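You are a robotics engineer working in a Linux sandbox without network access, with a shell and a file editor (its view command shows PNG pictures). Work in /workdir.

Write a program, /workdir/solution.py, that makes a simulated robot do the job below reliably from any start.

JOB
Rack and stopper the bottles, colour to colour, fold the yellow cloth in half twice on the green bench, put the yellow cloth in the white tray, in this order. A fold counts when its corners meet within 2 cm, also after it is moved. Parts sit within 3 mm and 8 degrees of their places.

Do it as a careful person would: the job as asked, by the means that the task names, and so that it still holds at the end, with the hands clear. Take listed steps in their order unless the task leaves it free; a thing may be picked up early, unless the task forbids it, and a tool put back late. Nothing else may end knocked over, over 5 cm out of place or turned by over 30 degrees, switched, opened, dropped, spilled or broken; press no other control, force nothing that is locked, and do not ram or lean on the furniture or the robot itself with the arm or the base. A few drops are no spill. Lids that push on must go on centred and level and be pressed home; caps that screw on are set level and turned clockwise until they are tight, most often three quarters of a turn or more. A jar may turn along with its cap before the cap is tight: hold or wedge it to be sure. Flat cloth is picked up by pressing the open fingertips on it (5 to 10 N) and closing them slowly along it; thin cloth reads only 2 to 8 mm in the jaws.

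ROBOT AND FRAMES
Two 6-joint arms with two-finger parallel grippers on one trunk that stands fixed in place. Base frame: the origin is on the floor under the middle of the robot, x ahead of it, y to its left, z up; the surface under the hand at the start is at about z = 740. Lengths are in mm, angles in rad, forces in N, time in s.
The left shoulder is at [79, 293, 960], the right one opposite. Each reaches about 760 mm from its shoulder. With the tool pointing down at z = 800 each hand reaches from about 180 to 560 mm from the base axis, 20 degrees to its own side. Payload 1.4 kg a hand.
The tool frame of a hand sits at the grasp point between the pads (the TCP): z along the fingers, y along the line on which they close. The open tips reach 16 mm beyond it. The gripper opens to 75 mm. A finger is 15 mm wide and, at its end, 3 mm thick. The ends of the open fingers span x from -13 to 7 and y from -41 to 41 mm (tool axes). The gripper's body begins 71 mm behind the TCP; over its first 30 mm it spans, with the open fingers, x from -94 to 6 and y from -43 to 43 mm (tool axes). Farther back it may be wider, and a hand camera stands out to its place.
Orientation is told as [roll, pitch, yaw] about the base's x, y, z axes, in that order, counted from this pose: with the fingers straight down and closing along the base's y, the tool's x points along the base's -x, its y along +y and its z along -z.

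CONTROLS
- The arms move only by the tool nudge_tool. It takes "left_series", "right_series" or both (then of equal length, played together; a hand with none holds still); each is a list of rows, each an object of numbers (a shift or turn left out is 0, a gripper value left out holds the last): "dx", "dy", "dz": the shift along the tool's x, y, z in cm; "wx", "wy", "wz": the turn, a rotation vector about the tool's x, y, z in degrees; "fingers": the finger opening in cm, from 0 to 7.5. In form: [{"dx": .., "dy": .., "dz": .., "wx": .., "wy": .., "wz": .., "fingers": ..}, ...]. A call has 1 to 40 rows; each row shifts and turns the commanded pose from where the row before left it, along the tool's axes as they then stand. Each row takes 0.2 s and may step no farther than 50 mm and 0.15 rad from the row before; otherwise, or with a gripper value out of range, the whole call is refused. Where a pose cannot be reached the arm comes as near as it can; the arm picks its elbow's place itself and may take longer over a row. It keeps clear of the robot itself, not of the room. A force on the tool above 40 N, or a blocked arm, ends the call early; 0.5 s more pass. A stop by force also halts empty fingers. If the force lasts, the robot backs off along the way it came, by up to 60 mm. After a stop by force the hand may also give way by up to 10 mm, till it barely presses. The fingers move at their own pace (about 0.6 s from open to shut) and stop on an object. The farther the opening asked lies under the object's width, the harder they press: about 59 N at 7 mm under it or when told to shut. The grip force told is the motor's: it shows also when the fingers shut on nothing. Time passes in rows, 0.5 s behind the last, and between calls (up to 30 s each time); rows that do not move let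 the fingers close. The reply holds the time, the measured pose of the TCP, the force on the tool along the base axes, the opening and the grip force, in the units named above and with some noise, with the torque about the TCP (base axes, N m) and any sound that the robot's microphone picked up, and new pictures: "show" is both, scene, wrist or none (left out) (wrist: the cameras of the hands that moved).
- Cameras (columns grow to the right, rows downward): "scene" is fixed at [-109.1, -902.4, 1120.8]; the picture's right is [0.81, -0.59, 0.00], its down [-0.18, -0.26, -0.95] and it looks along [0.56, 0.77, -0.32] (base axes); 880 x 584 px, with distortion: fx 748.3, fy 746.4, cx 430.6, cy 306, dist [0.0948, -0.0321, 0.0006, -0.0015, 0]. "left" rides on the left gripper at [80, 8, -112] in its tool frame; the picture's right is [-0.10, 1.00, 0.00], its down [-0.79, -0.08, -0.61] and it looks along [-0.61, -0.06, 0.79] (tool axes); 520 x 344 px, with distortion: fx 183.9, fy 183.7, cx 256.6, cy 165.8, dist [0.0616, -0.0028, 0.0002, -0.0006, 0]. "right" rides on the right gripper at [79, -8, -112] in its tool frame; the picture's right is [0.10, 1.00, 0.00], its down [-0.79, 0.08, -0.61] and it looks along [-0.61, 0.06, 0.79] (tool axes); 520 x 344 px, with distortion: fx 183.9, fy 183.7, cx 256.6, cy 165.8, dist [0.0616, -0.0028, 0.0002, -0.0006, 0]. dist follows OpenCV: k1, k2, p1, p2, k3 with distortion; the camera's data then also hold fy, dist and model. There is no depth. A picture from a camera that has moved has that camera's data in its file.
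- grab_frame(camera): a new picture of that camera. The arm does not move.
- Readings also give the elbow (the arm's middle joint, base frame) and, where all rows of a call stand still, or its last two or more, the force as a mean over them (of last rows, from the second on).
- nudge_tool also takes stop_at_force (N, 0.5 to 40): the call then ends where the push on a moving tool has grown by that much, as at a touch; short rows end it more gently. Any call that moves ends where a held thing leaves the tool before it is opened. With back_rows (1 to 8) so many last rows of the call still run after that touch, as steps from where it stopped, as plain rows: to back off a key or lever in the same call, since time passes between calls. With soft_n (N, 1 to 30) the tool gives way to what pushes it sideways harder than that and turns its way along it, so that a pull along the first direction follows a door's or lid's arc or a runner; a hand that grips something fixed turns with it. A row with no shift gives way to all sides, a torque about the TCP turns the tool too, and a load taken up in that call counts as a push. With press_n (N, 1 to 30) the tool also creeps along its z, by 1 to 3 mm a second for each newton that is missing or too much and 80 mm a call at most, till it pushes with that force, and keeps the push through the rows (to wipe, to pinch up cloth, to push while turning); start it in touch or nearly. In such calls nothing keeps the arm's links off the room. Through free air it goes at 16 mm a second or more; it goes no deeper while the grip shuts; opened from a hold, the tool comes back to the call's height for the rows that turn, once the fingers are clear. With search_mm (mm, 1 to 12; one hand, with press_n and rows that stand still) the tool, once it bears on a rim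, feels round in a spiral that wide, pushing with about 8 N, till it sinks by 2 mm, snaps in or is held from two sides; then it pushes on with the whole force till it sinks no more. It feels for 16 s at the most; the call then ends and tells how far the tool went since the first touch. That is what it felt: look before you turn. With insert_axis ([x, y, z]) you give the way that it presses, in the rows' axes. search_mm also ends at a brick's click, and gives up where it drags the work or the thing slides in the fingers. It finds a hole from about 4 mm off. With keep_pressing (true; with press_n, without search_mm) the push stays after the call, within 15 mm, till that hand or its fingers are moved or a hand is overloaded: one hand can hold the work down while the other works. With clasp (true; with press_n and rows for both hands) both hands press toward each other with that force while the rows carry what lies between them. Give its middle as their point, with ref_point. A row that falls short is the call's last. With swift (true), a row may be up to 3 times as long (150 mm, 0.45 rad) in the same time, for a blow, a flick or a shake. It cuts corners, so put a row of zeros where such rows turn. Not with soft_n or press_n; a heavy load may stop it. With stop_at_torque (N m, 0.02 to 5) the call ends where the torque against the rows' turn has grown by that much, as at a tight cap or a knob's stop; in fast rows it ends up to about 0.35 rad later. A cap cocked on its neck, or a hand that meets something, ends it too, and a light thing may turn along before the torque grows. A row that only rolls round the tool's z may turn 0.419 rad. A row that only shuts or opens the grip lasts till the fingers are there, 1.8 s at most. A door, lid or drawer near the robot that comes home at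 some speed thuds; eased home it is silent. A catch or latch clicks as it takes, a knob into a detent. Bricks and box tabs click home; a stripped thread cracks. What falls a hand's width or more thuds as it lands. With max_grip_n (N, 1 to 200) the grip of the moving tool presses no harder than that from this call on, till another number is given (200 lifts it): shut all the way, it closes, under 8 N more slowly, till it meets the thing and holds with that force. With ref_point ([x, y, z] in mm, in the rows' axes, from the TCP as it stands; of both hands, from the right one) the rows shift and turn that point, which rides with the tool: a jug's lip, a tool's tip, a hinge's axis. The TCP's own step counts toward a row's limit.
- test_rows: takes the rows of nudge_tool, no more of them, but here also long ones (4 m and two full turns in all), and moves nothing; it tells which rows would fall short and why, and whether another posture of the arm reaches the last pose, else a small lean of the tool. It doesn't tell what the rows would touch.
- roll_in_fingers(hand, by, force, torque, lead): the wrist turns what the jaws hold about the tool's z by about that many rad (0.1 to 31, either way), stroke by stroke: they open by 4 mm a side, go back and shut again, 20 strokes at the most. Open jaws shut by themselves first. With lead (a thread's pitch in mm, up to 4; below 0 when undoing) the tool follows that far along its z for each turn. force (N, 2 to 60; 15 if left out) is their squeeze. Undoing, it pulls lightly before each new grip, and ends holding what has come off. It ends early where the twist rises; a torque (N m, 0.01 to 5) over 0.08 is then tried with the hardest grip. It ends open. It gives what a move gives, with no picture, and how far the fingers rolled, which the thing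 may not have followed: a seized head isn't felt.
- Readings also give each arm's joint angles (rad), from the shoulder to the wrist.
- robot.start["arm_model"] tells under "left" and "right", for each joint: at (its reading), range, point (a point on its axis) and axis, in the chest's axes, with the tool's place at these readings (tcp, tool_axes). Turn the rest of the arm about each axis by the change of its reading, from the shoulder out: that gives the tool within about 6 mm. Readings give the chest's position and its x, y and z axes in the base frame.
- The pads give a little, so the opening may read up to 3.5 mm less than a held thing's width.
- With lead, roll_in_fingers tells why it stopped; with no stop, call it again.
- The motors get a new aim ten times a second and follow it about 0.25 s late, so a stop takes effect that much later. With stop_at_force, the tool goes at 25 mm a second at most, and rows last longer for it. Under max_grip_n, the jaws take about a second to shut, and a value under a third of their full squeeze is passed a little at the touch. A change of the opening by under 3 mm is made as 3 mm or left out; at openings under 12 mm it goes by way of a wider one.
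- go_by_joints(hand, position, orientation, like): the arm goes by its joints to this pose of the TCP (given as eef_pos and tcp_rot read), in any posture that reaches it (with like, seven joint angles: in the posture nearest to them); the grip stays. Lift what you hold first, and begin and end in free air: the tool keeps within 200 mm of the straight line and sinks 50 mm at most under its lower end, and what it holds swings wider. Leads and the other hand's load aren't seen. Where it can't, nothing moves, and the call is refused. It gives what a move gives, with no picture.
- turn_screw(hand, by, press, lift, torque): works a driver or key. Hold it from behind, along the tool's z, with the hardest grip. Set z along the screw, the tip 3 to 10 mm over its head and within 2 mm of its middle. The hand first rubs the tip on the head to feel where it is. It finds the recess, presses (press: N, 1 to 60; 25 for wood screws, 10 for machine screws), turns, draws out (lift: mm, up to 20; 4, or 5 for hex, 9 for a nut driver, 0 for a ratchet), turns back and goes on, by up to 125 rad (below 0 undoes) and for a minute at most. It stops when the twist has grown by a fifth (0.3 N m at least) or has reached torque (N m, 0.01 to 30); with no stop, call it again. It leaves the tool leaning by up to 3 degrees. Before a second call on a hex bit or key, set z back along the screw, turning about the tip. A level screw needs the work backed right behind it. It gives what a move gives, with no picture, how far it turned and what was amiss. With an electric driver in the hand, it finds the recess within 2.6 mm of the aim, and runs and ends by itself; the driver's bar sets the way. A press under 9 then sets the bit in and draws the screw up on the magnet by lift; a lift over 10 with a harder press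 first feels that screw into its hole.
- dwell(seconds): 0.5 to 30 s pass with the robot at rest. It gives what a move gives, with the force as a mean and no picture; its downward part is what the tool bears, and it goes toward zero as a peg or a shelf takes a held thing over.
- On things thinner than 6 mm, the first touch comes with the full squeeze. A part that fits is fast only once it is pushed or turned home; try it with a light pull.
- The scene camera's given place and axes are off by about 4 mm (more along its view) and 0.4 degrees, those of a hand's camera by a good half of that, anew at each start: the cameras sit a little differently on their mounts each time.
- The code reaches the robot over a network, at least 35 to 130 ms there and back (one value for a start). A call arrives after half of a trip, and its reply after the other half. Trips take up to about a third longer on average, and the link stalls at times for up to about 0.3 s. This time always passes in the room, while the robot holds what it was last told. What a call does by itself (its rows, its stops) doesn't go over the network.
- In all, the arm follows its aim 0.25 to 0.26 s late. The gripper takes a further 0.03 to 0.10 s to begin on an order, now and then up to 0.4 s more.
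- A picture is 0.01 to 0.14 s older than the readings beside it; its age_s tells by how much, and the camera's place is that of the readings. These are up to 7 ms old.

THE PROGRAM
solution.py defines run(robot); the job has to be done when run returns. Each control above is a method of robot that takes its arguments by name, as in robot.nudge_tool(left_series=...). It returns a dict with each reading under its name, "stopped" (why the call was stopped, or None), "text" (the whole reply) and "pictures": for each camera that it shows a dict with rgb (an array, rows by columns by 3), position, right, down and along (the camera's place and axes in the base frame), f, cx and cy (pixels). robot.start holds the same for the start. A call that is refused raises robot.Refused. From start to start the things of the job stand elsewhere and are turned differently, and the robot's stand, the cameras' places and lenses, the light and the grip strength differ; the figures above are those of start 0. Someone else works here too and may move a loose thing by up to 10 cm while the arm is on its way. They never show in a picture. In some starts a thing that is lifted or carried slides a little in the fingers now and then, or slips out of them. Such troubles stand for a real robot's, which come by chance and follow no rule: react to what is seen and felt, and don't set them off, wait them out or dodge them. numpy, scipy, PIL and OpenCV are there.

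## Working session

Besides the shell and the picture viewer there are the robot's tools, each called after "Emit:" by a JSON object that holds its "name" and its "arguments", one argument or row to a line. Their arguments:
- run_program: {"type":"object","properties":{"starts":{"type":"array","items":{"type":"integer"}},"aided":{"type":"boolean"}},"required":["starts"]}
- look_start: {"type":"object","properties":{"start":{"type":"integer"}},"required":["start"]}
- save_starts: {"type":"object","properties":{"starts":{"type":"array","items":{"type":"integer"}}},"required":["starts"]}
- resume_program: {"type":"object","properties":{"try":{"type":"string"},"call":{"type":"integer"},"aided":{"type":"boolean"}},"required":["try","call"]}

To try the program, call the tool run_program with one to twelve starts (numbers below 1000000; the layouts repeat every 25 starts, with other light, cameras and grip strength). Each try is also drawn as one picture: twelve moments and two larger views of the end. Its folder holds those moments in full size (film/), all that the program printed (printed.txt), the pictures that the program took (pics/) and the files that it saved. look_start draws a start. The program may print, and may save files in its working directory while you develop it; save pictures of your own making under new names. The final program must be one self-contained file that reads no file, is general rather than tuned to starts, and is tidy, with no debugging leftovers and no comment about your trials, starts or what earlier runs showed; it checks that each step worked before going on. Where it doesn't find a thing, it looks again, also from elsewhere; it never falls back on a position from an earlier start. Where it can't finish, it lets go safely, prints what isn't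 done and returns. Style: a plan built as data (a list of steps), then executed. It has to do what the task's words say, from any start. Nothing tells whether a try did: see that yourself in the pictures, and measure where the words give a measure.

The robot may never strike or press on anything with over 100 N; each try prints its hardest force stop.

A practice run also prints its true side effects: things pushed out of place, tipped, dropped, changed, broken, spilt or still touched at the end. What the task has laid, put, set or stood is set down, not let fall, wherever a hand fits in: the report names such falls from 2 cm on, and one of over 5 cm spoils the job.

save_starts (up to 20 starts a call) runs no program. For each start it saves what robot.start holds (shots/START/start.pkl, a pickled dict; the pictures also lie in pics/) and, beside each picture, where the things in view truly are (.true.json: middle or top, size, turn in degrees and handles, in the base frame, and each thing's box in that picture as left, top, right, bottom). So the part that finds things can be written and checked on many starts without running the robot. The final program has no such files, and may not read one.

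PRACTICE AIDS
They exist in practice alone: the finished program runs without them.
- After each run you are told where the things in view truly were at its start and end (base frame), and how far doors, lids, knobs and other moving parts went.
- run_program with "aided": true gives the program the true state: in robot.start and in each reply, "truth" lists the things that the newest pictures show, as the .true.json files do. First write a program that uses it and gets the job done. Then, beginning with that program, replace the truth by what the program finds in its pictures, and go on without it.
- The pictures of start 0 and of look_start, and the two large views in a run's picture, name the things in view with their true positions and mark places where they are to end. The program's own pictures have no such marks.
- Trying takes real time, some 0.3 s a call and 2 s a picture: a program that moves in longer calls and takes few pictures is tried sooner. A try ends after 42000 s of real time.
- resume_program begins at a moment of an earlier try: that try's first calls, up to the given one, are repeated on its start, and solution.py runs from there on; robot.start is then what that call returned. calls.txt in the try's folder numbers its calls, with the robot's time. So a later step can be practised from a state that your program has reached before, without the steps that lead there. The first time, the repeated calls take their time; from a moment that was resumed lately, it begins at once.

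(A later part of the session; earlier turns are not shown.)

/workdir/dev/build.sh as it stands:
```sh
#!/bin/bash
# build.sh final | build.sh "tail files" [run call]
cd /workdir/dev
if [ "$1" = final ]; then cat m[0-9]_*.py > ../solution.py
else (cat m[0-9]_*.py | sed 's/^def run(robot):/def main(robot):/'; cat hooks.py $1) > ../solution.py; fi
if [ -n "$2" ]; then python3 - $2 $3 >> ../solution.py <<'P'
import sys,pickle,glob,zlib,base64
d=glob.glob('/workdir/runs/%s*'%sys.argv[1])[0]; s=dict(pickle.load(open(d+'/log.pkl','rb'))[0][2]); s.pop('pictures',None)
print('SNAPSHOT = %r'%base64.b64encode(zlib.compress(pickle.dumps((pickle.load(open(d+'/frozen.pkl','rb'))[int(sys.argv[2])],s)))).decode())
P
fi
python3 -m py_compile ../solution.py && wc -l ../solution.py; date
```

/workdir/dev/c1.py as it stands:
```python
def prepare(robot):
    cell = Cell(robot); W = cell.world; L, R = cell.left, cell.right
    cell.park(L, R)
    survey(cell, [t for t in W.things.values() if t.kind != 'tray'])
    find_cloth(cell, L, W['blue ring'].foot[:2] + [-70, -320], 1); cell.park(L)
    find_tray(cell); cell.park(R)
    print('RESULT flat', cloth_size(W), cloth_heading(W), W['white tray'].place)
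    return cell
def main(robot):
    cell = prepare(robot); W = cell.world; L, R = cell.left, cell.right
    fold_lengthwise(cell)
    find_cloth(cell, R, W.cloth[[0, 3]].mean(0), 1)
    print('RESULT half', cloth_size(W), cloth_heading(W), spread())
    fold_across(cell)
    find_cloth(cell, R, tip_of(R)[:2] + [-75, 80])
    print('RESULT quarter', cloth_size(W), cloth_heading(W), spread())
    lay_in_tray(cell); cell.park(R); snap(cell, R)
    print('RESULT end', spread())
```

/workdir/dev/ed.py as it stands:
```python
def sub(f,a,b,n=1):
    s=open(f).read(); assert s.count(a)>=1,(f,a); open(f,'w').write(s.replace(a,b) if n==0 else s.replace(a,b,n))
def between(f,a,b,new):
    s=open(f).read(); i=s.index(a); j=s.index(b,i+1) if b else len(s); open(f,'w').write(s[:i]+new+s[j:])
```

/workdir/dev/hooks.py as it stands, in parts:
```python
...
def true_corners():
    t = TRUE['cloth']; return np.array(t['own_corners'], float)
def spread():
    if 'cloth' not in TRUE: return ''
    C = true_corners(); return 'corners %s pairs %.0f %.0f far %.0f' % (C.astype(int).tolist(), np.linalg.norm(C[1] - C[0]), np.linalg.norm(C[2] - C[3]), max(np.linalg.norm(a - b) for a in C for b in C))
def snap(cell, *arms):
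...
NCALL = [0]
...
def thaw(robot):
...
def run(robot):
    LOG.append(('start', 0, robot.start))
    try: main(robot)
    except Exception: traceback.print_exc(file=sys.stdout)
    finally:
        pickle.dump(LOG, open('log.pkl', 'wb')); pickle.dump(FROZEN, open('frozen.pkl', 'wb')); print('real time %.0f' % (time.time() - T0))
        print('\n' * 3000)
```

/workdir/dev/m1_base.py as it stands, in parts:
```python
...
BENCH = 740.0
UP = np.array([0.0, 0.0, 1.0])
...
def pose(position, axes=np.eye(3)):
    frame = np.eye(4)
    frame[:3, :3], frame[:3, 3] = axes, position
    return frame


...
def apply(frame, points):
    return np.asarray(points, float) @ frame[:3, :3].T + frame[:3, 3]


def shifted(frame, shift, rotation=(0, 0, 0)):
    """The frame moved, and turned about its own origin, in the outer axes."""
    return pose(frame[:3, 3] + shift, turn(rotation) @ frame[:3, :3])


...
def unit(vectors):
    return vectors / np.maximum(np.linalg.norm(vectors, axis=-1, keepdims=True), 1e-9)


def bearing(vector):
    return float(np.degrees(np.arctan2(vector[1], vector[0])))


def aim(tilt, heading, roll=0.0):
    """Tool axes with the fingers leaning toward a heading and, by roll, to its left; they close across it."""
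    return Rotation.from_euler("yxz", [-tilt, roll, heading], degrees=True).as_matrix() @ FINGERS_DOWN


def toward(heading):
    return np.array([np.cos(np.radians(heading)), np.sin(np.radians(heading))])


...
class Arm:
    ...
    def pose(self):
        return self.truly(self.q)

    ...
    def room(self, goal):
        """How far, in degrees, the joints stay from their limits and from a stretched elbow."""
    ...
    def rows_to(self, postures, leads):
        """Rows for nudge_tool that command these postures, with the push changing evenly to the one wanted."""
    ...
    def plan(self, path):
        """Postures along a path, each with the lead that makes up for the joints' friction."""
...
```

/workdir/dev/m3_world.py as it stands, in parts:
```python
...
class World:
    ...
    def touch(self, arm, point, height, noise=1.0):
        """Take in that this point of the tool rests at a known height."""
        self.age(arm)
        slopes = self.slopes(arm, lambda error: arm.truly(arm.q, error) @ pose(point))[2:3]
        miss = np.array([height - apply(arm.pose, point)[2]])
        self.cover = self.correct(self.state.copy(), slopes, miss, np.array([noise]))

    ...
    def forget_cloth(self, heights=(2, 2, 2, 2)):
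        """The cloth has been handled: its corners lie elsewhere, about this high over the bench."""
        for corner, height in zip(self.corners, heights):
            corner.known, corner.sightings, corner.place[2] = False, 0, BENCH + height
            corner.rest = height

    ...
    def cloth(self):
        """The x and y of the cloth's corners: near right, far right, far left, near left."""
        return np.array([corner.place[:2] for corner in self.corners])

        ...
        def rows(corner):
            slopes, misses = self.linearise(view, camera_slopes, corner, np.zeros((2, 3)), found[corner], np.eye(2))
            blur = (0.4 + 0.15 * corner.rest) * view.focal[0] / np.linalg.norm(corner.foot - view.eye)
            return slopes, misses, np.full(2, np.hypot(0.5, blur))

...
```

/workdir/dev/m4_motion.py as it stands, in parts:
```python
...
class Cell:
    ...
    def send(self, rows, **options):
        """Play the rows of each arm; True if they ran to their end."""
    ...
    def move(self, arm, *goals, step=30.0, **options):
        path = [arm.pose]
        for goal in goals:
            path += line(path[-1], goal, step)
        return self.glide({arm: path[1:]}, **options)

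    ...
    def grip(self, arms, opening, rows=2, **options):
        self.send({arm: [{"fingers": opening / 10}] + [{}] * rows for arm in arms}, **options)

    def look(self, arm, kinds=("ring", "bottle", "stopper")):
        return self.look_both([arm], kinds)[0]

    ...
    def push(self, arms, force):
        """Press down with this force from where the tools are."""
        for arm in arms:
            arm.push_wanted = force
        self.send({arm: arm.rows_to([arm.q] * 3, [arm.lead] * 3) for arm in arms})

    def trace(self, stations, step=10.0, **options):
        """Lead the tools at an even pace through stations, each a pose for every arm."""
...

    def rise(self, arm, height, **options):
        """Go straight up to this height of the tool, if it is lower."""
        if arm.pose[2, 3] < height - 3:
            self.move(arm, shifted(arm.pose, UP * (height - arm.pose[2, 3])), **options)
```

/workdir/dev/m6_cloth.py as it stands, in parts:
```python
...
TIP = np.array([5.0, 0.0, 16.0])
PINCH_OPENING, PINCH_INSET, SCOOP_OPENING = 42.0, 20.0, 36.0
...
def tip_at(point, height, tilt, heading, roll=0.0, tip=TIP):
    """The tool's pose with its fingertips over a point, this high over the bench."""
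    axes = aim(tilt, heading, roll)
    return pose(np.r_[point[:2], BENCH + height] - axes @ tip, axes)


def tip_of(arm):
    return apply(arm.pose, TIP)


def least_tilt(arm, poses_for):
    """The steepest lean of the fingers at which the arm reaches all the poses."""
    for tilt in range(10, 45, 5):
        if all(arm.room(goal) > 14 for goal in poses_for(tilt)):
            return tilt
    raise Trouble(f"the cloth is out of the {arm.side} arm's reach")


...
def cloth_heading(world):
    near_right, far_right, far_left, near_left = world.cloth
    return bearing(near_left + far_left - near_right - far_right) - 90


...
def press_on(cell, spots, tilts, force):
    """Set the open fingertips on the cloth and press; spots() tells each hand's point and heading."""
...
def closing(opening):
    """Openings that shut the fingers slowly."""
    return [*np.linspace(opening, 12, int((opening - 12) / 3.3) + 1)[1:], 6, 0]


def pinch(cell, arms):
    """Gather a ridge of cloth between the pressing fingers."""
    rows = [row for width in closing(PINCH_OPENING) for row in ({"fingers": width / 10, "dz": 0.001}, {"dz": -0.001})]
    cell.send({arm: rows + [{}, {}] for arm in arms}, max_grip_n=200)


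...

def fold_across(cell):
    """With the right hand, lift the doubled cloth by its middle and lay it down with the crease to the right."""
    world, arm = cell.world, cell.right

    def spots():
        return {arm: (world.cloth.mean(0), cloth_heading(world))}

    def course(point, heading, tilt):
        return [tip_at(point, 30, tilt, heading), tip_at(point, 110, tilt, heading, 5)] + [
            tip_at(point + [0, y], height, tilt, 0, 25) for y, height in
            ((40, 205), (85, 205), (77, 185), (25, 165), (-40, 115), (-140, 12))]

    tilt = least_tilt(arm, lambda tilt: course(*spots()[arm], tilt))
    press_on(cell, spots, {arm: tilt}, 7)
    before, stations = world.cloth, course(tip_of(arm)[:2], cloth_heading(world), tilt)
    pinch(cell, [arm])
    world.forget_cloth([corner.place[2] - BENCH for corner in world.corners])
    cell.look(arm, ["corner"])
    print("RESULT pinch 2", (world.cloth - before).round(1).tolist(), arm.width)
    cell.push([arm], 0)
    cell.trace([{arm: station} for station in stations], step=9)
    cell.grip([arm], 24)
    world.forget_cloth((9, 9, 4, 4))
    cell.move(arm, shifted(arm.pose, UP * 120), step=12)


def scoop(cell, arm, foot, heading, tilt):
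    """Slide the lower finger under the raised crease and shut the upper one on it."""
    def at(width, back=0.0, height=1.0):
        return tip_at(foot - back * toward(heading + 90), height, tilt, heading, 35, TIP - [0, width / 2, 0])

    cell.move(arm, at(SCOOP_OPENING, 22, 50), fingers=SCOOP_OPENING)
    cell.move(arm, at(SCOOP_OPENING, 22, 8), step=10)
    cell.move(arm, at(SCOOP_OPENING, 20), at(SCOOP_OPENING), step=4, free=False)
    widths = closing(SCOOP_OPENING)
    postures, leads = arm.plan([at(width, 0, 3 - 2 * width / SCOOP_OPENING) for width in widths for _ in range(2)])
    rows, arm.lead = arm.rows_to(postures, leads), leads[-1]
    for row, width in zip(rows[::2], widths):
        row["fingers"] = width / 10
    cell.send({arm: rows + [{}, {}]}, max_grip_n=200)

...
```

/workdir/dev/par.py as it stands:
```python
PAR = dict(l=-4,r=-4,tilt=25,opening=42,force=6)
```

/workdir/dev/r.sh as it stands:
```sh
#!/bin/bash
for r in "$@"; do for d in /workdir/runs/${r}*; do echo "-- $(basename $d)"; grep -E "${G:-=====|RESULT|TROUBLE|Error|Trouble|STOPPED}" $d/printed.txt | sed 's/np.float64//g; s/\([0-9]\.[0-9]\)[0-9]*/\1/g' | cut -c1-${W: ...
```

View /workdir/pics/a.png

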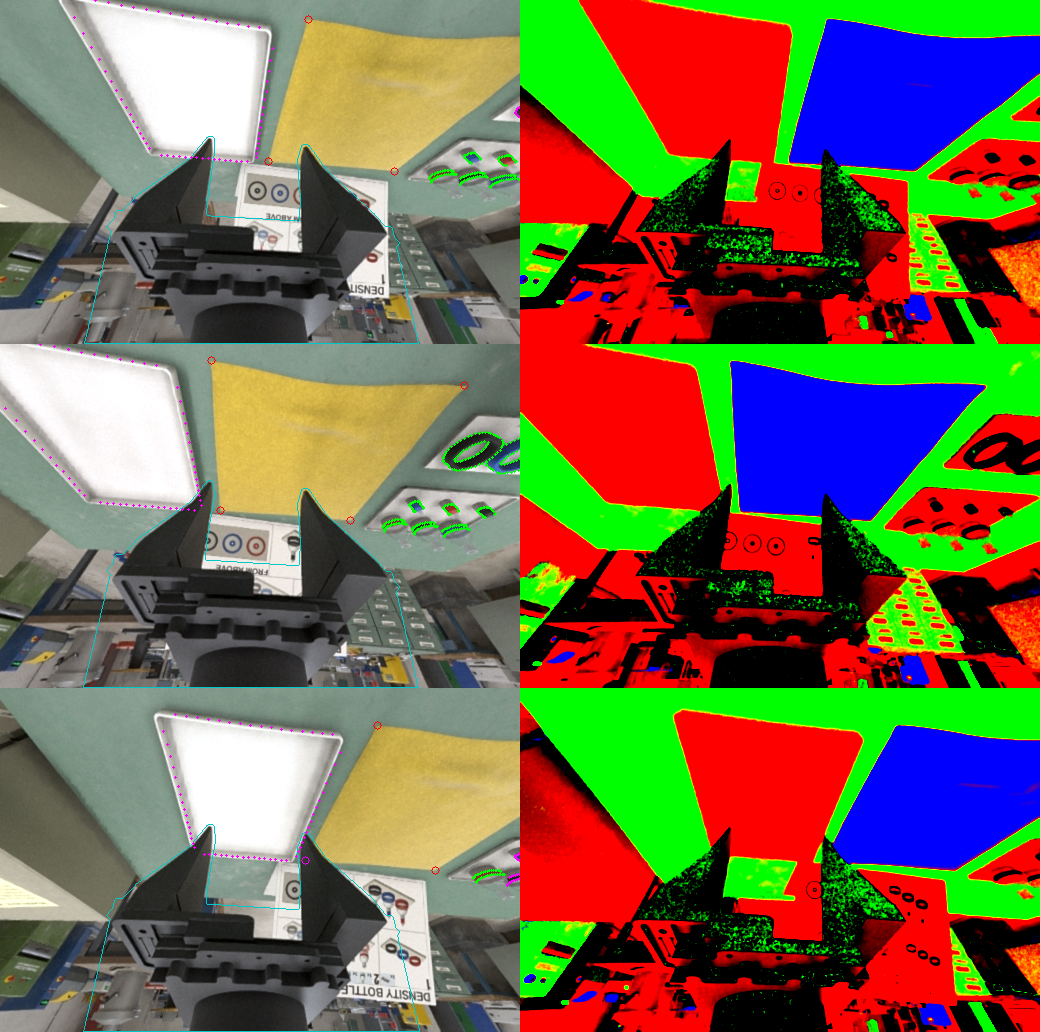

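```bash
cd /workdir/dev; cat > c2.py <<'E'
def rel():
    C = true_corners(); return 'rel %s far %.0f' % ((C - C[3])[:3].astype(int).tolist(), max(np.linalg.norm(a - b) for a in C for b in C))
def main(robot):
    cell = thaw(robot); W = cell.world; L, R = cell.left, cell.right
    p = tip_of(R)[:2]
    cell.move(L, pose([230, 480, BENCH + 200], aim(10, 30)))
    cell.trace([{R: tip_at(p, 30, 10, 0)}])
    for name, pts in PAR.items():
        cell.trace([{R: tip_at([p[0], tip_of(R)[1] + 30], 130, 10, 0, 15)}, {R: tip_at(p + [0, pts[0][0] - 30], 178, 10, 0, pts[0][2])}, {R: tip_at(p + [0, pts[0][0]], 178, 10, 0, pts[0][2])}], step=14, show='wrist')
        print('RESULT', name, 'hang', rel(), true_corners()[:, 2])
        for y, h, r in pts[1:]:
            cell.trace([{R: tip_at(p + [0, y], h, 10, 0, r)}], step=9, show='both'); print('RESULT  ', NCALL, (y, h, r), rel(), true_corners()[:, 2])
E
cat > v.sh <<'E'
#!/bin/bash
# v.sh tail run call "dict args"
cd /workdir/dev; echo "PAR = dict($4)" > par.py; ./build.sh "par.py $1" $2 $3 | head -1
E
./v.sh c2.py 030_start7 59 "A=[(110,165,25),(100,160,25),(-15,135,25),(-140,12,25)], B=[(120,165,45),(110,160,45),(0,135,45),(-110,24,45)], C=[(110,165,35),(100,155,35),(10,138,35),(-100,35,35),(-150,14,35)], D=[(110,165,25),(100,145,25),(0,135,25),(-130,12,40)]"
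```

```text
1487 ../solution.py
```

Emit:
{"name": "resume_program", "arguments": {
  "try": "030_start7",
  "call": 59,
  "aided": true
}}

```text
start 7: the program ran to its end; ended at 184 s after 19 calls; force stops 0; side effects: bottle cloth is still touched; picture: runs/032_start7/film.png
truly, at the start (base frame, mm): bottle rack middle [440.0, 360.0, 753.0], turned -90.0 degrees; red density bottle middle [622.0, 281.0, 783.0], turned -92.0 degrees; red stopper middle [554.0, 355.0, 765.0], turned -92.0 degrees; blue density bottle middle [626.0, 425.0, 783.0], turned -92.0 degrees; blue stopper middle [552.0, 284.0, 765.0], turned -92.0 degrees; black density bottle middle [624.0, 353.0, 783.0], turned -92.0 degrees; black stopper middle [556.0, 427.0, 765.0], turned -92.0 degrees; yellow cloth middle [514.0, 40.0, 741.0], its own corners [[367.0, -126.0, 741.0], [664.0, -129.0, 742.0], [662.0, 210.0, 741.0], [364.0, 206.0, 746.0]], 100% lying open; green bench top [520.0, 40.0, 740.0], turned -90.0 degrees; cloth tray top [510.0, -290.0, 744.0], turned -90.0 degrees; white tray middle [510.0, -290.0, 752.0], turned -90.0 degrees
truly, at the end (base frame, mm): bottle rack middle [440.0, 360.0, 753.0], turned -90.0 degrees; red density bottle middle [622.0, 281.0, 783.0], turned -92.0 degrees; red stopper middle [554.0, 355.0, 765.0], turned -92.0 degrees; blue density bottle middle [626.0, 425.0, 783.0], turned -92.0 degrees; blue stopper middle [552.0, 284.0, 765.0], turned -92.0 degrees; black density bottle middle [624.0, 353.0, 783.0], turned -92.0 degrees; black stopper middle [556.0, 427.0, 765.0], turned -92.0 degrees; yellow cloth middle [352.0, -17.0, 746.0], its own corners [[415.0, 68.0, 742.0], [421.0, 55.0, 741.0], [427.0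, 65.0, 746.0], [415.0, 70.0, 744.0]], 27% lying open; green bench top [520.0, 40.0, 740.0], turned -90.0 degrees; cloth tray top [510.0, -290.0, 744.0], turned -90.0 degrees; white tray middle [510.0, -290.0, 752.0], turned -90.0 degrees; bottle tray middle [594.0, 354.0, 748.0], turned -92.0 degrees
```

```bash
cd /workdir/dev; ./r.sh 032
```

```text
-- 032_start7
RESULT A hang rel [[-1, -9, -1], [3, -32, 5], [18, 14, 12]] far 49 [758. 764. 771. 759.]
RESULT   [63] (100, 160, 25) rel [[-3, -18, 0], [1, -37, 0], [12, 11, 3]] far 49 [741. 741. 744. 741.]
RESULT   [64] (-15, 135, 25) rel [[-4, -7, 0], [3, -22, 0], [8, -1, 2]] far 22 [741. 741. 743. 741.]
RESULT   [65] (-140, 12, 25) rel [[-5, -4, -1], [4, -16, -2], [5, -1, 1]] far 17 [742. 741. 744. 743.]
RESULT B hang rel [[-1, -1, -3], [-7, -23, -3], [19, 1, 13]] far 39 [756. 756. 772. 759.]
RESULT   [67] (110, 160, 45) rel [[-1, -1, 0], [-1, -20, 0], [11, -13, 9]] far 20 [741. 741. 750. 741.]
RESULT   [68] (0, 135, 45) rel [[0, -2, -1], [6, -24, -1], [16, -13, 3]] far 25 [741. 741. 745. 742.]
RESULT   [69] (-110, 24, 45) rel [[-1, -2, -1], [7, -16, -2], [16, -11, 0]] far 19 [742. 741. 743. 743.]
RESULT C hang rel [[3, -5, -1], [2, -19, 2], [24, 4, 15]] far 34 [757. 760. 773. 758.]
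RESULT   [71] (100, 155, 35) rel [[2, -7, 0], [3, -20, 0], [24, 7, 8]] far 35 [741. 741. 749. 741.]
RESULT   [72] (10, 138, 35) rel [[2, -4, 0], [7, -25, 0], [16, -10, 4]] far 26 [741. 741. 745. 741.]
RESULT   [73] (-100, 35, 35) rel [[2, -3, 0], [9, -16, -1], [18, -10, 1]] far 21 [742. 741. 743. 742.]
RESULT   [74] (-150, 14, 35) rel [[2, -3, -1], [9, -16, -2], [18, -10, 0]] far 21 [742. 741. 743. 743.]
RESULT D hang rel [[3, -5, -1], [9, -20, 5], [24, 5, 14]] far 31 [756. 762. 771. 757.]
RESULT   [76] (100, 145, 25) rel [[6, -5, 0], [7, -19, 0], [19, 6, 0]] far 28 [741. 741. 741. 741.]
RESULT   [77] (0, 135, 25) rel [[0, -7, 0], [5, -21, 0], [13, -3, 0]] far 22 [741. 741. 741. 741.]
RESULT   [78] (-130, 12, 40) rel [[0, -2, -2], [6, -15, -3], [12, -5, 2]] far 16 [742. 741. 746. 744.]
```

```bash
cd /workdir/dev; python3 - <<'E'
from ed import *
between('m6_cloth.py','def fold_across(cell):',None,'''def fold_across(cell):
    """With the right hand, lift the doubled cloth by its middle and lay it down with the crease to the right."""
    world, arm = cell.world, cell.right

    def spots():
        heading = cloth_heading(world)
        return {arm: (world.cloth[1:3].mean(0) - PAR["hem"] * toward(heading), heading)}

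    def course(point, heading, tilt):
        return [tip_at(point, 30, tilt, heading), tip_at(point + [0, 20], 120, tilt, heading, 10)] + [
            tip_at(point + [0, y], height, tilt, 0, 30) for y, height in
            ((70, 185), (110, 180), (100, 158), (-15, 135), (-135, 12))]

    tilt = least_tilt(arm, lambda tilt: course(*spots()[arm], tilt))
    press_on(cell, spots, {arm: tilt}, 7)
    before, stations = world.cloth, course(tip_of(arm)[:2], cloth_heading(world), tilt)
    pinch(cell, [arm])
    world.forget_cloth([corner.place[2] - BENCH for corner in world.corners])
    cell.look(arm, ["corner"])
    print("RESULT pinch 2", (world.cloth - before)[1:3].round(1).tolist(), arm.width, tilt)
    cell.push([arm], 0)
    cell.trace([{arm: station} for station in stations], step=9)
    print("RESULT laid", spread())
    cell.grip([arm], 24)
    world.forget_cloth((12, 9, 5, 7))
    cell.move(arm, shifted(arm.pose, UP * 100), step=12)


def scoop(cell, arm, foot, heading, tilt):
    """Slide the lower finger under the raised crease and shut the upper one on it."""
    def lower_tip(width):
        return TIP - [0, width / 2 + 3, 0]

    def at(back, height, width=SCOOP_OPENING):
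        return tip_at(foot - back * toward(heading + 90), height, tilt, heading, 35, lower_tip(width))

    cell.move(arm, at(24, 50), fingers=SCOOP_OPENING)
    cell.move(arm, at(24, 8), step=10)
    cell.move(arm, at(24, 0), step=4, free=False)
    cell.push([arm], 3)
    print("RESULT touch", apply(arm.pose, lower_tip(SCOOP_OPENING)))
    cell.world.touch(arm, lower_tip(SCOOP_OPENING), BENCH, 0.5)
    cell.push([arm], 0)
    cell.move(arm, at(24, 8), step=4)
    cell.move(arm, at(17, 2.5), at(0, 2), step=4, free=False)
    print("RESULT slid", apply(arm.pose, lower_tip(SCOOP_OPENING)), foot, arm.force)
    widths = closing(SCOOP_OPENING)
    postures, leads = arm.plan([at(0, 4 - 2 * width / SCOOP_OPENING, width) for width in widths for _ in range(2)])
    rows, arm.lead = arm.rows_to(postures, leads), leads[-1]
    for row, width in zip(rows[::2], widths):
        row["fingers"] = width / 10
    cell.send({arm: rows + [{}, {}]}, max_grip_n=200)


def lay_in_tray(cell):
    """Take the folded cloth by its crease and draw it over the rim into the tray."""
    world, arm, tray = cell.world, cell.right, cell.world["white tray"]
    near_right, far_right = world.cloth[:2]
    heading = bearing(far_right - near_right)
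    foot = far_right - PAR["hem"] * toward(heading) + 8 * toward(heading + 90)
    along = (np.degrees(tray.place[3]) + 45) % 90 - 45
    middle = tray.foot[:2] + (60 - PAR["hem"]) * toward(along)

    def course(tilt):
        return [tip_at(foot, 40, tilt, heading, 35), tip_at(foot + [0, 50], 120, tilt, heading, 30)] + [
            tip_at(middle + y * toward(along + 90) - x * toward(along), height, tilt, along, roll) for x, y, height, roll in
            ((80, 240, 178, 25), (0, 215, 178, 25), (0, 190, 165, 25), (0, 100, 145, 20), (0, 20, 95, 15), (0, -75, 20, 15))]

    tilt = least_tilt(arm, course)
    scoop(cell, arm, foot, heading, tilt)
    print("RESULT scoop", heading, arm.width, tilt, spread())
    cell.trace([{arm: station} for station in course(tilt)[:4]], step=12)
    print("RESULT hang", spread())
    cell.trace([{arm: station} for station in course(tilt)[4:]], step=9)
    cell.grip([arm], 26)
    world.forget_cloth((13, 13, 8, 8))
    cell.move(arm, shifted(arm.pose, UP * 60), step=12)
''')
between('m4_motion.py','    def rise(',None,'''    def rise(self, arm, height, **options):
        """Go up to this height of the tool, if it is lower; at full reach, draw back on the way."""
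        goal = shifted(arm.pose, UP * (height - arm.pose[2, 3]))
        if arm.pose[2, 3] < height - 3:
            outward = unit((goal[:3, 3] - arm.base) * [1, 1, 0])
            for _ in range(8):
                if arm.room(goal) < 10:
                    goal = shifted(goal, -5 * outward, 0.06 * np.cross(outward, UP))
            self.move(arm, goal, **options)
''')
sub('hooks.py',"return 'corners %s pairs %.0f %.0f far %.0f' % (C.astype(int).tolist(), np.linalg.norm(C[1] - C[0]), np.linalg.norm(C[2] - C[3]), max(np.linalg.norm(a - b) for a in C for b in C))",
 "return 'at %s rel %s FAR %.0f' % (C[3].astype(int), str((C - C[3])[:3].astype(int).tolist()).replace(' ', ''), max(np.linalg.norm(a - b) for a in C for b in C))")
E
cat > m.sh <<'E'
#!/bin/bash
# m.sh "tails" "{start: dict(...), ...}"  : per-start parameters (dev only), keyed by the scene camera's place
cd /workdir/dev; python3 - "$2" > par.py <<'P'
import sys,pickle
d=eval(sys.argv[1]); T={round(float(pickle.load(open('/workdir/shots/%d/start.pkl'%n,'rb'))['pictures']['scene']['position'][0]),1):v for n,v in d.items()}
print('PAR = {}\n_run0 = run\ndef run(robot):\n    T = %r\n    if "SNAPSHOT" not in globals(): PAR.update(T[min(T, key=lambda k: abs(k - robot.start["pictures"]["scene"]["position"][0]))])\n    else: PAR.update(list(T.values())[0])\n    print("RESULT", PAR); _run0(robot)'%T)
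P
./build.sh "par.py $1" $3 $4
E
chmod +x m.sh; sed -i 's/^    fold_across(cell)/    cell.move(L, pose([230, 480, BENCH + 200], aim(10, 30))); fold_across(cell)/' c1.py; ./m.sh c1.py "{n: dict(hem=h) for n,h in zip(range(9),[56,38,22]*3)}"
```

```text
1517 ../solution.py
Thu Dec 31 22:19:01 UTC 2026
```

Emit:
{"name": "run_program", "arguments": {
  "starts": [0,1,2,3,4,5,6,7,8],
  "aided": true
}}

```text
start 0: the program ran to its end; ended at 188 s after 88 calls; force stops 0; side effects: none; picture: runs/033_start0/film.png
truly, at the start (base frame, mm): bottle rack middle [440.0, 160.0, 753.0], turned -90.0 degrees; red density bottle middle [638.0, 95.0, 783.0], turned -90.0 degrees; red stopper middle [569.0, 167.0, 765.0], turned -90.0 degrees; blue density bottle middle [639.0, 239.0, 783.0], turned -90.0 degrees; blue stopper middle [568.0, 95.0, 765.0], turned -90.0 degrees; black density bottle middle [639.0, 167.0, 783.0], turned -90.0 degrees; black stopper middle [569.0, 239.0, 765.0], turned -90.0 degrees; yellow cloth middle [514.0, -160.0, 741.0], its own corners [[367.0, -326.0, 741.0], [664.0, -329.0, 742.0], [662.0, 10.0, 741.0], [364.0, 6.0, 746.0]], 100% lying open; green bench top [520.0, -160.0, 740.0], turned -90.0 degrees; cloth tray top [510.0, -490.0, 744.0], turned -90.0 degrees; bottle tray middle [609.0, 167.0, 748.0], turned -90.0 degrees; white tray middle [510.0, -490.0, 752.0], turned -90.0 degrees; density bottle leaflet middle [785.0, -198.0, 873.0], turned -95.0 degrees
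truly, at the end (base frame, mm): bottle rack middle [440.0, 160.0, 753.0], turned -90.0 degrees; red density bottle middle [638.0, 95.0, 783.0], turned -90.0 degrees; red stopper middle [569.0, 167.0, 765.0], turned -90.0 degrees; blue density bottle middle [639.0, 239.0, 783.0], turned -90.0 degrees; blue stopper middle [568.0, 95.0, 765.0], turned -90.0 degrees; black density bottle middle [639.0, 167.0, 783.0], turned -90.0 degrees; black stopper middle [569.0, 239.0, 765.0], turned -90.0 degrees; yellow cloth middle [500.0, -498.0, 750.0], its own corners [[586.0, -439.0, 747.0], [581.0, -432.0, 745.0], [594.0, -443.0, 749.0], [589.0, -444.0, 747.0]], 26% lying open; green bench top [520.0, -160.0, 740.0], turned -90.0 degrees; cloth tray top [510.0, -490.0, 744.0], turned -90.0 degrees; white tray middle [510.0, -490.0, 752.0], turned -90.0 degrees

start 1: the program ran to its end; ended at 215 s after 100 calls; force stops 0; side effects: none; picture: runs/033_start1/film.png
truly, at the start (base frame, mm): bottle rack middle [440.0, 310.0, 753.0], turned -90.0 degrees; red density bottle middle [626.0, 237.0, 783.0], turned -90.0 degrees; red stopper middle [556.0, 309.0, 765.0], turned -90.0 degrees; blue density bottle middle [626.0, 381.0, 783.0], turned -90.0 degrees; blue stopper middle [556.0, 237.0, 765.0], turned -90.0 degrees; black density bottle middle [626.0, 309.0, 783.0], turned -90.0 degrees; black stopper middle [556.0, 381.0, 765.0], turned -90.0 degrees; yellow cloth middle [514.0, -10.0, 741.0], its own corners [[367.0, -176.0, 741.0], [664.0, -179.0, 742.0], [662.0, 160.0, 741.0], [364.0, 156.0, 746.0]], 100% lying open; green bench top [520.0, -10.0, 740.0], turned -90.0 degrees; cloth tray top [510.0, -340.0, 744.0], turned -90.0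 degrees; white tray middle [510.0, -340.0, 752.0], turned -90.0 degrees
truly, at the end (base frame, mm): bottle rack middle [440.0, 310.0, 753.0], turned -90.0 degrees; red density bottle middle [626.0, 237.0, 783.0], turned -90.0 degrees; red stopper middle [556.0, 309.0, 765.0], turned -90.0 degrees; blue density bottle middle [626.0, 381.0, 783.0], turned -90.0 degrees; blue stopper middle [556.0, 237.0, 765.0], turned -90.0 degrees; black density bottle middle [626.0, 309.0, 783.0], turned -90.0 degrees; black stopper middle [556.0, 381.0, 765.0], turned -90.0 degrees; yellow cloth middle [507.0, -343.0, 748.0], its own corners [[591.0, -278.0, 746.0], [587.0, -281.0, 745.0], [596.0, -278.0, 750.0], [593.0, -278.0, 748.0]], 26% lying open; green bench top [520.0, -10.0, 740.0], turned -90.0 degrees; cloth tray top [510.0, -340.0, 744.0], turned -90.0 degrees; white tray middle [510.0, -340.0, 752.0], turned -90.0 degrees; bottle tray middle [596.0, 309.0, 748.0], turned -90.0 degrees

start 2: the program ran to its end; ended at 212 s after 100 calls; force stops 0; side effects: none; picture: runs/033_start2/film.png
truly, at the start (base frame, mm): bottle rack middle [440.0, 260.0, 753.0], turned -90.0 degrees; red density bottle middle [637.0, 177.0, 783.0], turned -90.0 degrees; red stopper middle [568.0, 249.0, 765.0], turned -90.0 degrees; blue density bottle middle [638.0, 321.0, 783.0], turned -90.0 degrees; blue stopper middle [567.0, 177.0, 765.0], turned -90.0 degrees; black density bottle middle [638.0, 249.0, 783.0], turned -90.0 degrees; black stopper middle [568.0, 321.0, 765.0], turned -90.0 degrees; yellow cloth middle [514.0, -60.0, 741.0], its own corners [[367.0, -226.0, 741.0], [664.0, -229.0, 742.0], [662.0, 110.0, 741.0], [364.0, 106.0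, 746.0]], 100% lying open; green bench top [520.0, -60.0, 740.0], turned -90.0 degrees; cloth tray top [510.0, -390.0, 744.0], turned -90.0 degrees; white tray middle [510.0, -390.0, 752.0], turned -90.0 degrees
truly, at the end (base frame, mm): bottle rack middle [440.0, 260.0, 753.0], turned -90.0 degrees; red density bottle middle [637.0, 177.0, 783.0], turned -90.0 degrees; red stopper middle [568.0, 249.0, 765.0], turned -90.0 degrees; blue density bottle middle [638.0, 321.0, 783.0], turned -90.0 degrees; blue stopper middle [567.0, 177.0, 765.0], turned -90.0 degrees; black density bottle middle [638.0, 249.0, 783.0], turned -90.0 degrees; black stopper middle [568.0, 321.0, 765.0], turned -90.0 degrees; yellow cloth middle [507.0, -390.0, 749.0], its own corners [[601.0, -335.0, 747.0], [599.0, -340.0, 745.0], [591.0, -325.0, 750.0], [590.0, -329.0, 748.0]], 27% lying open; green bench top [520.0, -60.0, 740.0], turned -90.0 degrees; cloth tray top [510.0, -390.0, 744.0], turned -90.0 degrees; white tray middle [510.0, -390.0, 752.0], turned -90.0 degrees
truly, parts that move: chest of test sheets this monday drawer slides from 0 (shut) to 260 (open) mm: 0 at the start, 0 to 0 on the way, 0 at the end; chest of test sheets this tuesday drawer slides from 0 (shut) to 260 (open) mm: 0 at the start, 0 to 0 on the way, 0 at the end

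start 3: the program ran to its end; ended at 191 s after 86 calls; force stops 0; side effects: none; picture: runs/033_start3/film.png
truly, at the start (base frame, mm): bottle rack middle [440.0, 210.0, 753.0], turned -90.0 degrees; red density bottle middle [641.0, 131.0, 783.0], turned -86.0 degrees; red stopper middle [566.0, 198.0, 765.0], turned -86.0 degrees; blue density bottle middle [631.0, 275.0, 783.0], turned -86.0 degrees; blue stopper middle [571.0, 126.0, 765.0], turned -86.0 degrees; black density bottle middle [636.0, 203.0, 783.0], turned -86.0 degrees; black stopper middle [561.0, 270.0, 765.0], turned -86.0 degrees; yellow cloth middle [514.0, -110.0, 741.0], its own corners [[367.0, -276.0, 741.0], [664.0, -279.0, 742.0], [662.0, 60.0, 741.0], [364.0, 56.0, 746.0]], 100% lying open; green bench top [520.0, -110.0, 740.0], turned -90.0 degrees; cloth tray top [510.0, -440.0, 744.0], turned -90.0 degrees
truly, at the end (base frame, mm): bottle rack middle [440.0, 210.0, 753.0], turned -90.0 degrees; red density bottle middle [641.0, 131.0, 783.0], turned -86.0 degrees; red stopper middle [566.0, 198.0, 765.0], turned -86.0 degrees; blue density bottle middle [631.0, 275.0, 783.0], turned -86.0 degrees; blue stopper middle [571.0, 126.0, 765.0], turned -86.0 degrees; black density bottle middle [636.0, 203.0, 783.0], turned -86.0 degrees; black stopper middle [561.0, 270.0, 765.0], turned -86.0 degrees; yellow cloth middle [495.0, -444.0, 748.0], its own corners [[570.0, -370.0, 747.0], [568.0, -371.0, 745.0], [574.0, -369.0, 750.0], [570.0, -369.0, 748.0]], 26% lying open; green bench top [520.0, -110.0, 740.0], turned -90.0 degrees; cloth tray top [510.0, -440.0, 744.0], turned -90.0 degrees; white tray middle [510.0, -440.0, 752.0], turned -90.0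 degrees

start 4: the program ran to its end; ended at 209 s after 100 calls; force stops 0; side effects: none; picture: runs/033_start4/film.png
truly, at the start (base frame, mm): bottle rack middle [440.0, 260.0, 753.0], turned -90.0 degrees; red density bottle middle [624.0, 176.0, 783.0], turned -89.0 degrees; red stopper middle [553.0, 247.0, 765.0], turned -89.0 degrees; blue density bottle middle [622.0, 320.0, 783.0], turned -89.0 degrees; blue stopper middle [554.0, 175.0, 765.0], turned -89.0 degrees; black density bottle middle [623.0, 248.0, 783.0], turned -89.0 degrees; black stopper middle [552.0, 319.0, 765.0], turned -89.0 degrees; yellow cloth middle [514.0, -60.0, 741.0], its own corners [[367.0, -226.0, 741.0], [664.0, -229.0, 742.0], [662.0, 110.0, 741.0], [364.0, 106.0, 746.0]], 100% lying open; green bench top [520.0, -60.0, 740.0], turned -90.0 degrees; cloth tray top [510.0, -390.0, 744.0], turned -90.0 degrees
truly, at the end (base frame, mm): bottle rack middle [440.0, 260.0, 753.0], turned -90.0 degrees; red density bottle middle [624.0, 176.0, 783.0], turned -89.0 degrees; red stopper middle [553.0, 247.0, 765.0], turned -89.0 degrees; blue density bottle middle [622.0, 320.0, 783.0], turned -89.0 degrees; blue stopper middle [554.0, 175.0, 765.0], turned -89.0 degrees; black density bottle middle [623.0, 248.0, 783.0], turned -89.0 degrees; black stopper middle [552.0, 319.0, 765.0], turned -89.0 degrees; yellow cloth middle [505.0, -396.0, 748.0], its own corners [[591.0, -332.0, 747.0], [588.0, -334.0, 745.0], [589.0, -327.0, 749.0], [587.0, -329.0, 747.0]], 27% lying open; green bench top [520.0, -60.0, 740.0], turned -90.0 degrees; cloth tray top [510.0, -390.0, 744.0], turned -90.0 degrees; white tray middle [510.0, -390.0, 752.0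], turned -90.0 degrees
truly, parts that move: chest of test sheets this monday drawer slides from 0 (shut) to 260 (open) mm: 0 at the start, 0 to 0 on the way, 0 at the end

start 5: the program ran to its end; ended at 220 s after 110 calls; force stops 0; side effects: none; picture: runs/033_start5/film.png
truly, at the start (base frame, mm): bottle rack middle [440.0, 360.0, 753.0], turned -90.0 degrees; red density bottle middle [620.0, 288.0, 783.0], turned -90.0 degrees; red stopper middle [550.0, 360.0, 765.0], turned -90.0 degrees; blue density bottle middle [620.0, 432.0, 783.0], turned -90.0 degrees; blue stopper middle [550.0, 288.0, 765.0], turned -90.0 degrees; black density bottle middle [620.0, 360.0, 783.0], turned -90.0 degrees; black stopper middle [550.0, 432.0, 765.0], turned -90.0 degrees; yellow cloth middle [514.0, 40.0, 741.0], its own corners [[367.0, -126.0, 741.0], [664.0, -129.0, 742.0], [662.0, 210.0, 741.0], [364.0, 206.0, 746.0]], 100% lying open; green bench top [520.0, 40.0, 740.0], turned -90.0 degrees; cloth tray top [510.0, -290.0, 744.0], turned -90.0 degrees; white tray middle [510.0, -290.0, 752.0], turned -90.0 degrees
truly, at the end (base frame, mm): bottle rack middle [440.0, 360.0, 753.0], turned -90.0 degrees; red density bottle middle [620.0, 288.0, 783.0], turned -90.0 degrees; red stopper middle [550.0, 360.0, 765.0], turned -90.0 degrees; blue density bottle middle [620.0, 432.0, 783.0], turned -90.0 degrees; blue stopper middle [550.0, 288.0, 765.0], turned -90.0 degrees; black density bottle middle [620.0, 360.0, 783.0], turned -90.0 degrees; black stopper middle [550.0, 432.0, 765.0], turned -90.0 degrees; yellow cloth middle [513.0, -295.0, 751.0], its own corners [[601.0, -240.0, 747.0], [604.0, -253.0, 745.0],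 [618.0, -253.0, 745.0], [581.0, -228.0, 747.0]], 27% lying open; green bench top [520.0, 40.0, 740.0], turned -90.0 degrees; cloth tray top [510.0, -290.0, 744.0], turned -90.0 degrees; white tray middle [510.0, -290.0, 752.0], turned -90.0 degrees; bottle tray middle [590.0, 360.0, 748.0], turned -90.0 degrees
truly, parts that move: chest of test sheets this monday drawer slides from 0 (shut) to 260 (open) mm: 0 at the start, 0 to 0 on the way, 0 at the end; chest of test sheets this tuesday drawer slides from 0 (shut) to 260 (open) mm: 0 at the start, 0 to 0 on the way, 0 at the end

start 6: the program ran to its end; ended at 209 s after 94 calls; force stops 0; side effects: none; picture: runs/033_start6/film.png
truly, at the start (base frame, mm): bottle rack middle [440.0, 310.0, 753.0], turned -90.0 degrees; red density bottle middle [626.0, 231.0, 783.0], turned -89.0 degrees; red stopper middle [555.0, 303.0, 765.0], turned -89.0 degrees; blue density bottle middle [624.0, 375.0, 783.0], turned -89.0 degrees; blue stopper middle [556.0, 231.0, 765.0], turned -89.0 degrees; black density bottle middle [625.0, 303.0, 783.0], turned -89.0 degrees; black stopper middle [554.0, 375.0, 765.0], turned -89.0 degrees; yellow cloth middle [514.0, -10.0, 741.0], its own corners [[367.0, -176.0, 741.0], [664.0, -179.0, 742.0], [662.0, 160.0, 741.0], [364.0, 156.0, 746.0]], 100% lying open; green bench top [520.0, -10.0, 740.0], turned -90.0 degrees; cloth tray top [510.0, -340.0, 744.0], turned -90.0 degrees; white tray middle [510.0, -340.0, 752.0], turned -90.0 degrees
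truly, at the end (base frame, mm): bottle rack middle [440.0, 310.0, 753.0], turned -90.0 degrees; red density bottle middle [626.0, 231.0, 783.0], turned -89.0 degrees; red stopper middle [555.0, 303.0, 765.0], turned -89.0 degrees; blue density bottle middle [624.0, 375.0, 783.0], turned -89.0 degrees; blue stopper middle [556.0, 231.0, 765.0], turned -89.0 degrees; black density bottle middle [625.0, 303.0, 783.0], turned -89.0 degrees; black stopper middle [554.0, 375.0, 765.0], turned -89.0 degrees; yellow cloth middle [498.0, -350.0, 748.0], its own corners [[567.0, -271.0, 746.0], [570.0, -278.0, 745.0], [581.0, -276.0, 747.0], [574.0, -273.0, 745.0]], 27% lying open; green bench top [520.0, -10.0, 740.0], turned -90.0 degrees; cloth tray top [510.0, -340.0, 744.0], turned -90.0 degrees; white tray middle [510.0, -340.0, 752.0], turned -90.0 degrees; bottle tray middle [595.0, 303.0, 748.0], turned -89.0 degrees
truly, parts that move: chest of test sheets this monday drawer slides from 0 (shut) to 260 (open) mm: 0 at the start, 0 to 0 on the way, 0 at the end

start 7: the program ran to its end; ended at 214 s after 102 calls; force stops 0; side effects: none; picture: runs/033_start7/film.png
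truly, at the start (base frame, mm): bottle rack middle [440.0, 360.0, 753.0], turned -90.0 degrees; red density bottle middle [622.0, 281.0, 783.0], turned -92.0 degrees; red stopper middle [554.0, 355.0, 765.0], turned -92.0 degrees; blue density bottle middle [626.0, 425.0, 783.0], turned -92.0 degrees; blue stopper middle [552.0, 284.0, 765.0], turned -92.0 degrees; black density bottle middle [624.0, 353.0, 783.0], turned -92.0 degrees; black stopper middle [556.0, 427.0, 765.0], turned -92.0 degrees; yellow cloth middle [514.0, 40.0, 741.0], its own corners [[367.0, -126.0, 741.0], [664.0, -129.0, 742.0], [662.0, 210.0, 741.0], [364.0, 206.0, 746.0]], 100% lying open; green bench top [520.0, 40.0, 740.0], turned -90.0 degrees; cloth tray top [510.0, -290.0, 744.0], turned -90.0 degrees; white tray middle [510.0, -290.0, 752.0], turned -90.0 degrees
truly, at the end (base frame, mm): bottle rack middle [440.0, 360.0, 753.0], turned -90.0 degrees; red density bottle middle [622.0, 281.0, 783.0], turned -92.0 degrees; red stopper middle [554.0, 355.0, 765.0], turned -92.0 degrees; blue density bottle middle [626.0, 425.0, 783.0], turned -92.0 degrees; blue stopper middle [552.0, 284.0, 765.0], turned -92.0 degrees; black density bottle middle [624.0, 353.0, 783.0], turned -92.0 degrees; black stopper middle [556.0, 427.0, 765.0], turned -92.0 degrees; yellow cloth middle [502.0, -291.0, 749.0], its own corners [[579.0, -221.0, 746.0], [583.0, -225.0, 745.0], [587.0, -220.0, 749.0], [584.0, -222.0, 747.0]], 26% lying open; green bench top [520.0, 40.0, 740.0], turned -90.0 degrees; cloth tray top [510.0, -290.0, 744.0], turned -90.0 degrees; white tray middle [510.0, -290.0, 752.0], turned -90.0 degrees; bottle tray middle [594.0, 354.0, 748.0], turned -92.0 degrees

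start 8: the program ran to its end; ended at 198 s after 88 calls; force stops 0; side effects: none; picture: runs/033_start8/film.png
truly, at the start (base frame, mm): bottle rack middle [440.0, 210.0, 753.0], turned -90.0 degrees; red density bottle middle [632.0, 119.0, 783.0], turned -90.0 degrees; red stopper middle [562.0, 191.0, 765.0], turned -90.0 degrees; blue density bottle middle [631.0, 263.0, 783.0], turned -90.0 degrees; blue stopper middle [562.0, 119.0, 765.0], turned -90.0 degrees; black density bottle middle [632.0, 191.0, 783.0], turned -90.0 degrees; black stopper middle [561.0, 263.0, 765.0], turned -90.0 degrees; yellow cloth middle [514.0, -110.0, 741.0], its own corners [[367.0, -276.0, 741.0], [664.0, -279.0, 742.0], [662.0, 60.0, 741.0], [364.0, 56.0, 746.0]], 100% lying open; green bench top [520.0, -110.0, 740.0], turned -90.0 degrees; cloth tray top [510.0, -440.0, 744.0], turned -90.0 degrees
truly, at the end (base frame, mm): bottle rack middle [440.0, 210.0, 753.0], turned -90.0 degrees; red density bottle middle [632.0, 119.0, 783.0], turned -90.0 degrees; red stopper middle [562.0, 191.0, 765.0], turned -90.0 degrees; blue density bottle middle [631.0, 263.0, 783.0], turned -90.0 degrees; blue stopper middle [562.0, 119.0, 765.0], turned -90.0 degrees; black density bottle middle [632.0, 191.0, 783.0], turned -90.0 degrees; black stopper middle [561.0, 263.0, 765.0], turned -90.0 degrees; yellow cloth middle [516.0, -443.0, 753.0], its own corners [[607.0, -398.0, 747.0], [610.0, -407.0, 745.0], [613.0, -398.0, 747.0], [587.0, -412.0, 748.0]], 26% lying open; green bench top [520.0, -110.0, 740.0], turned -90.0 degrees; cloth tray top [510.0, -440.0, 744.0], turned -90.0 degrees; white tray middle [510.0, -440.0, 752.0], turned -90.0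 degrees
```

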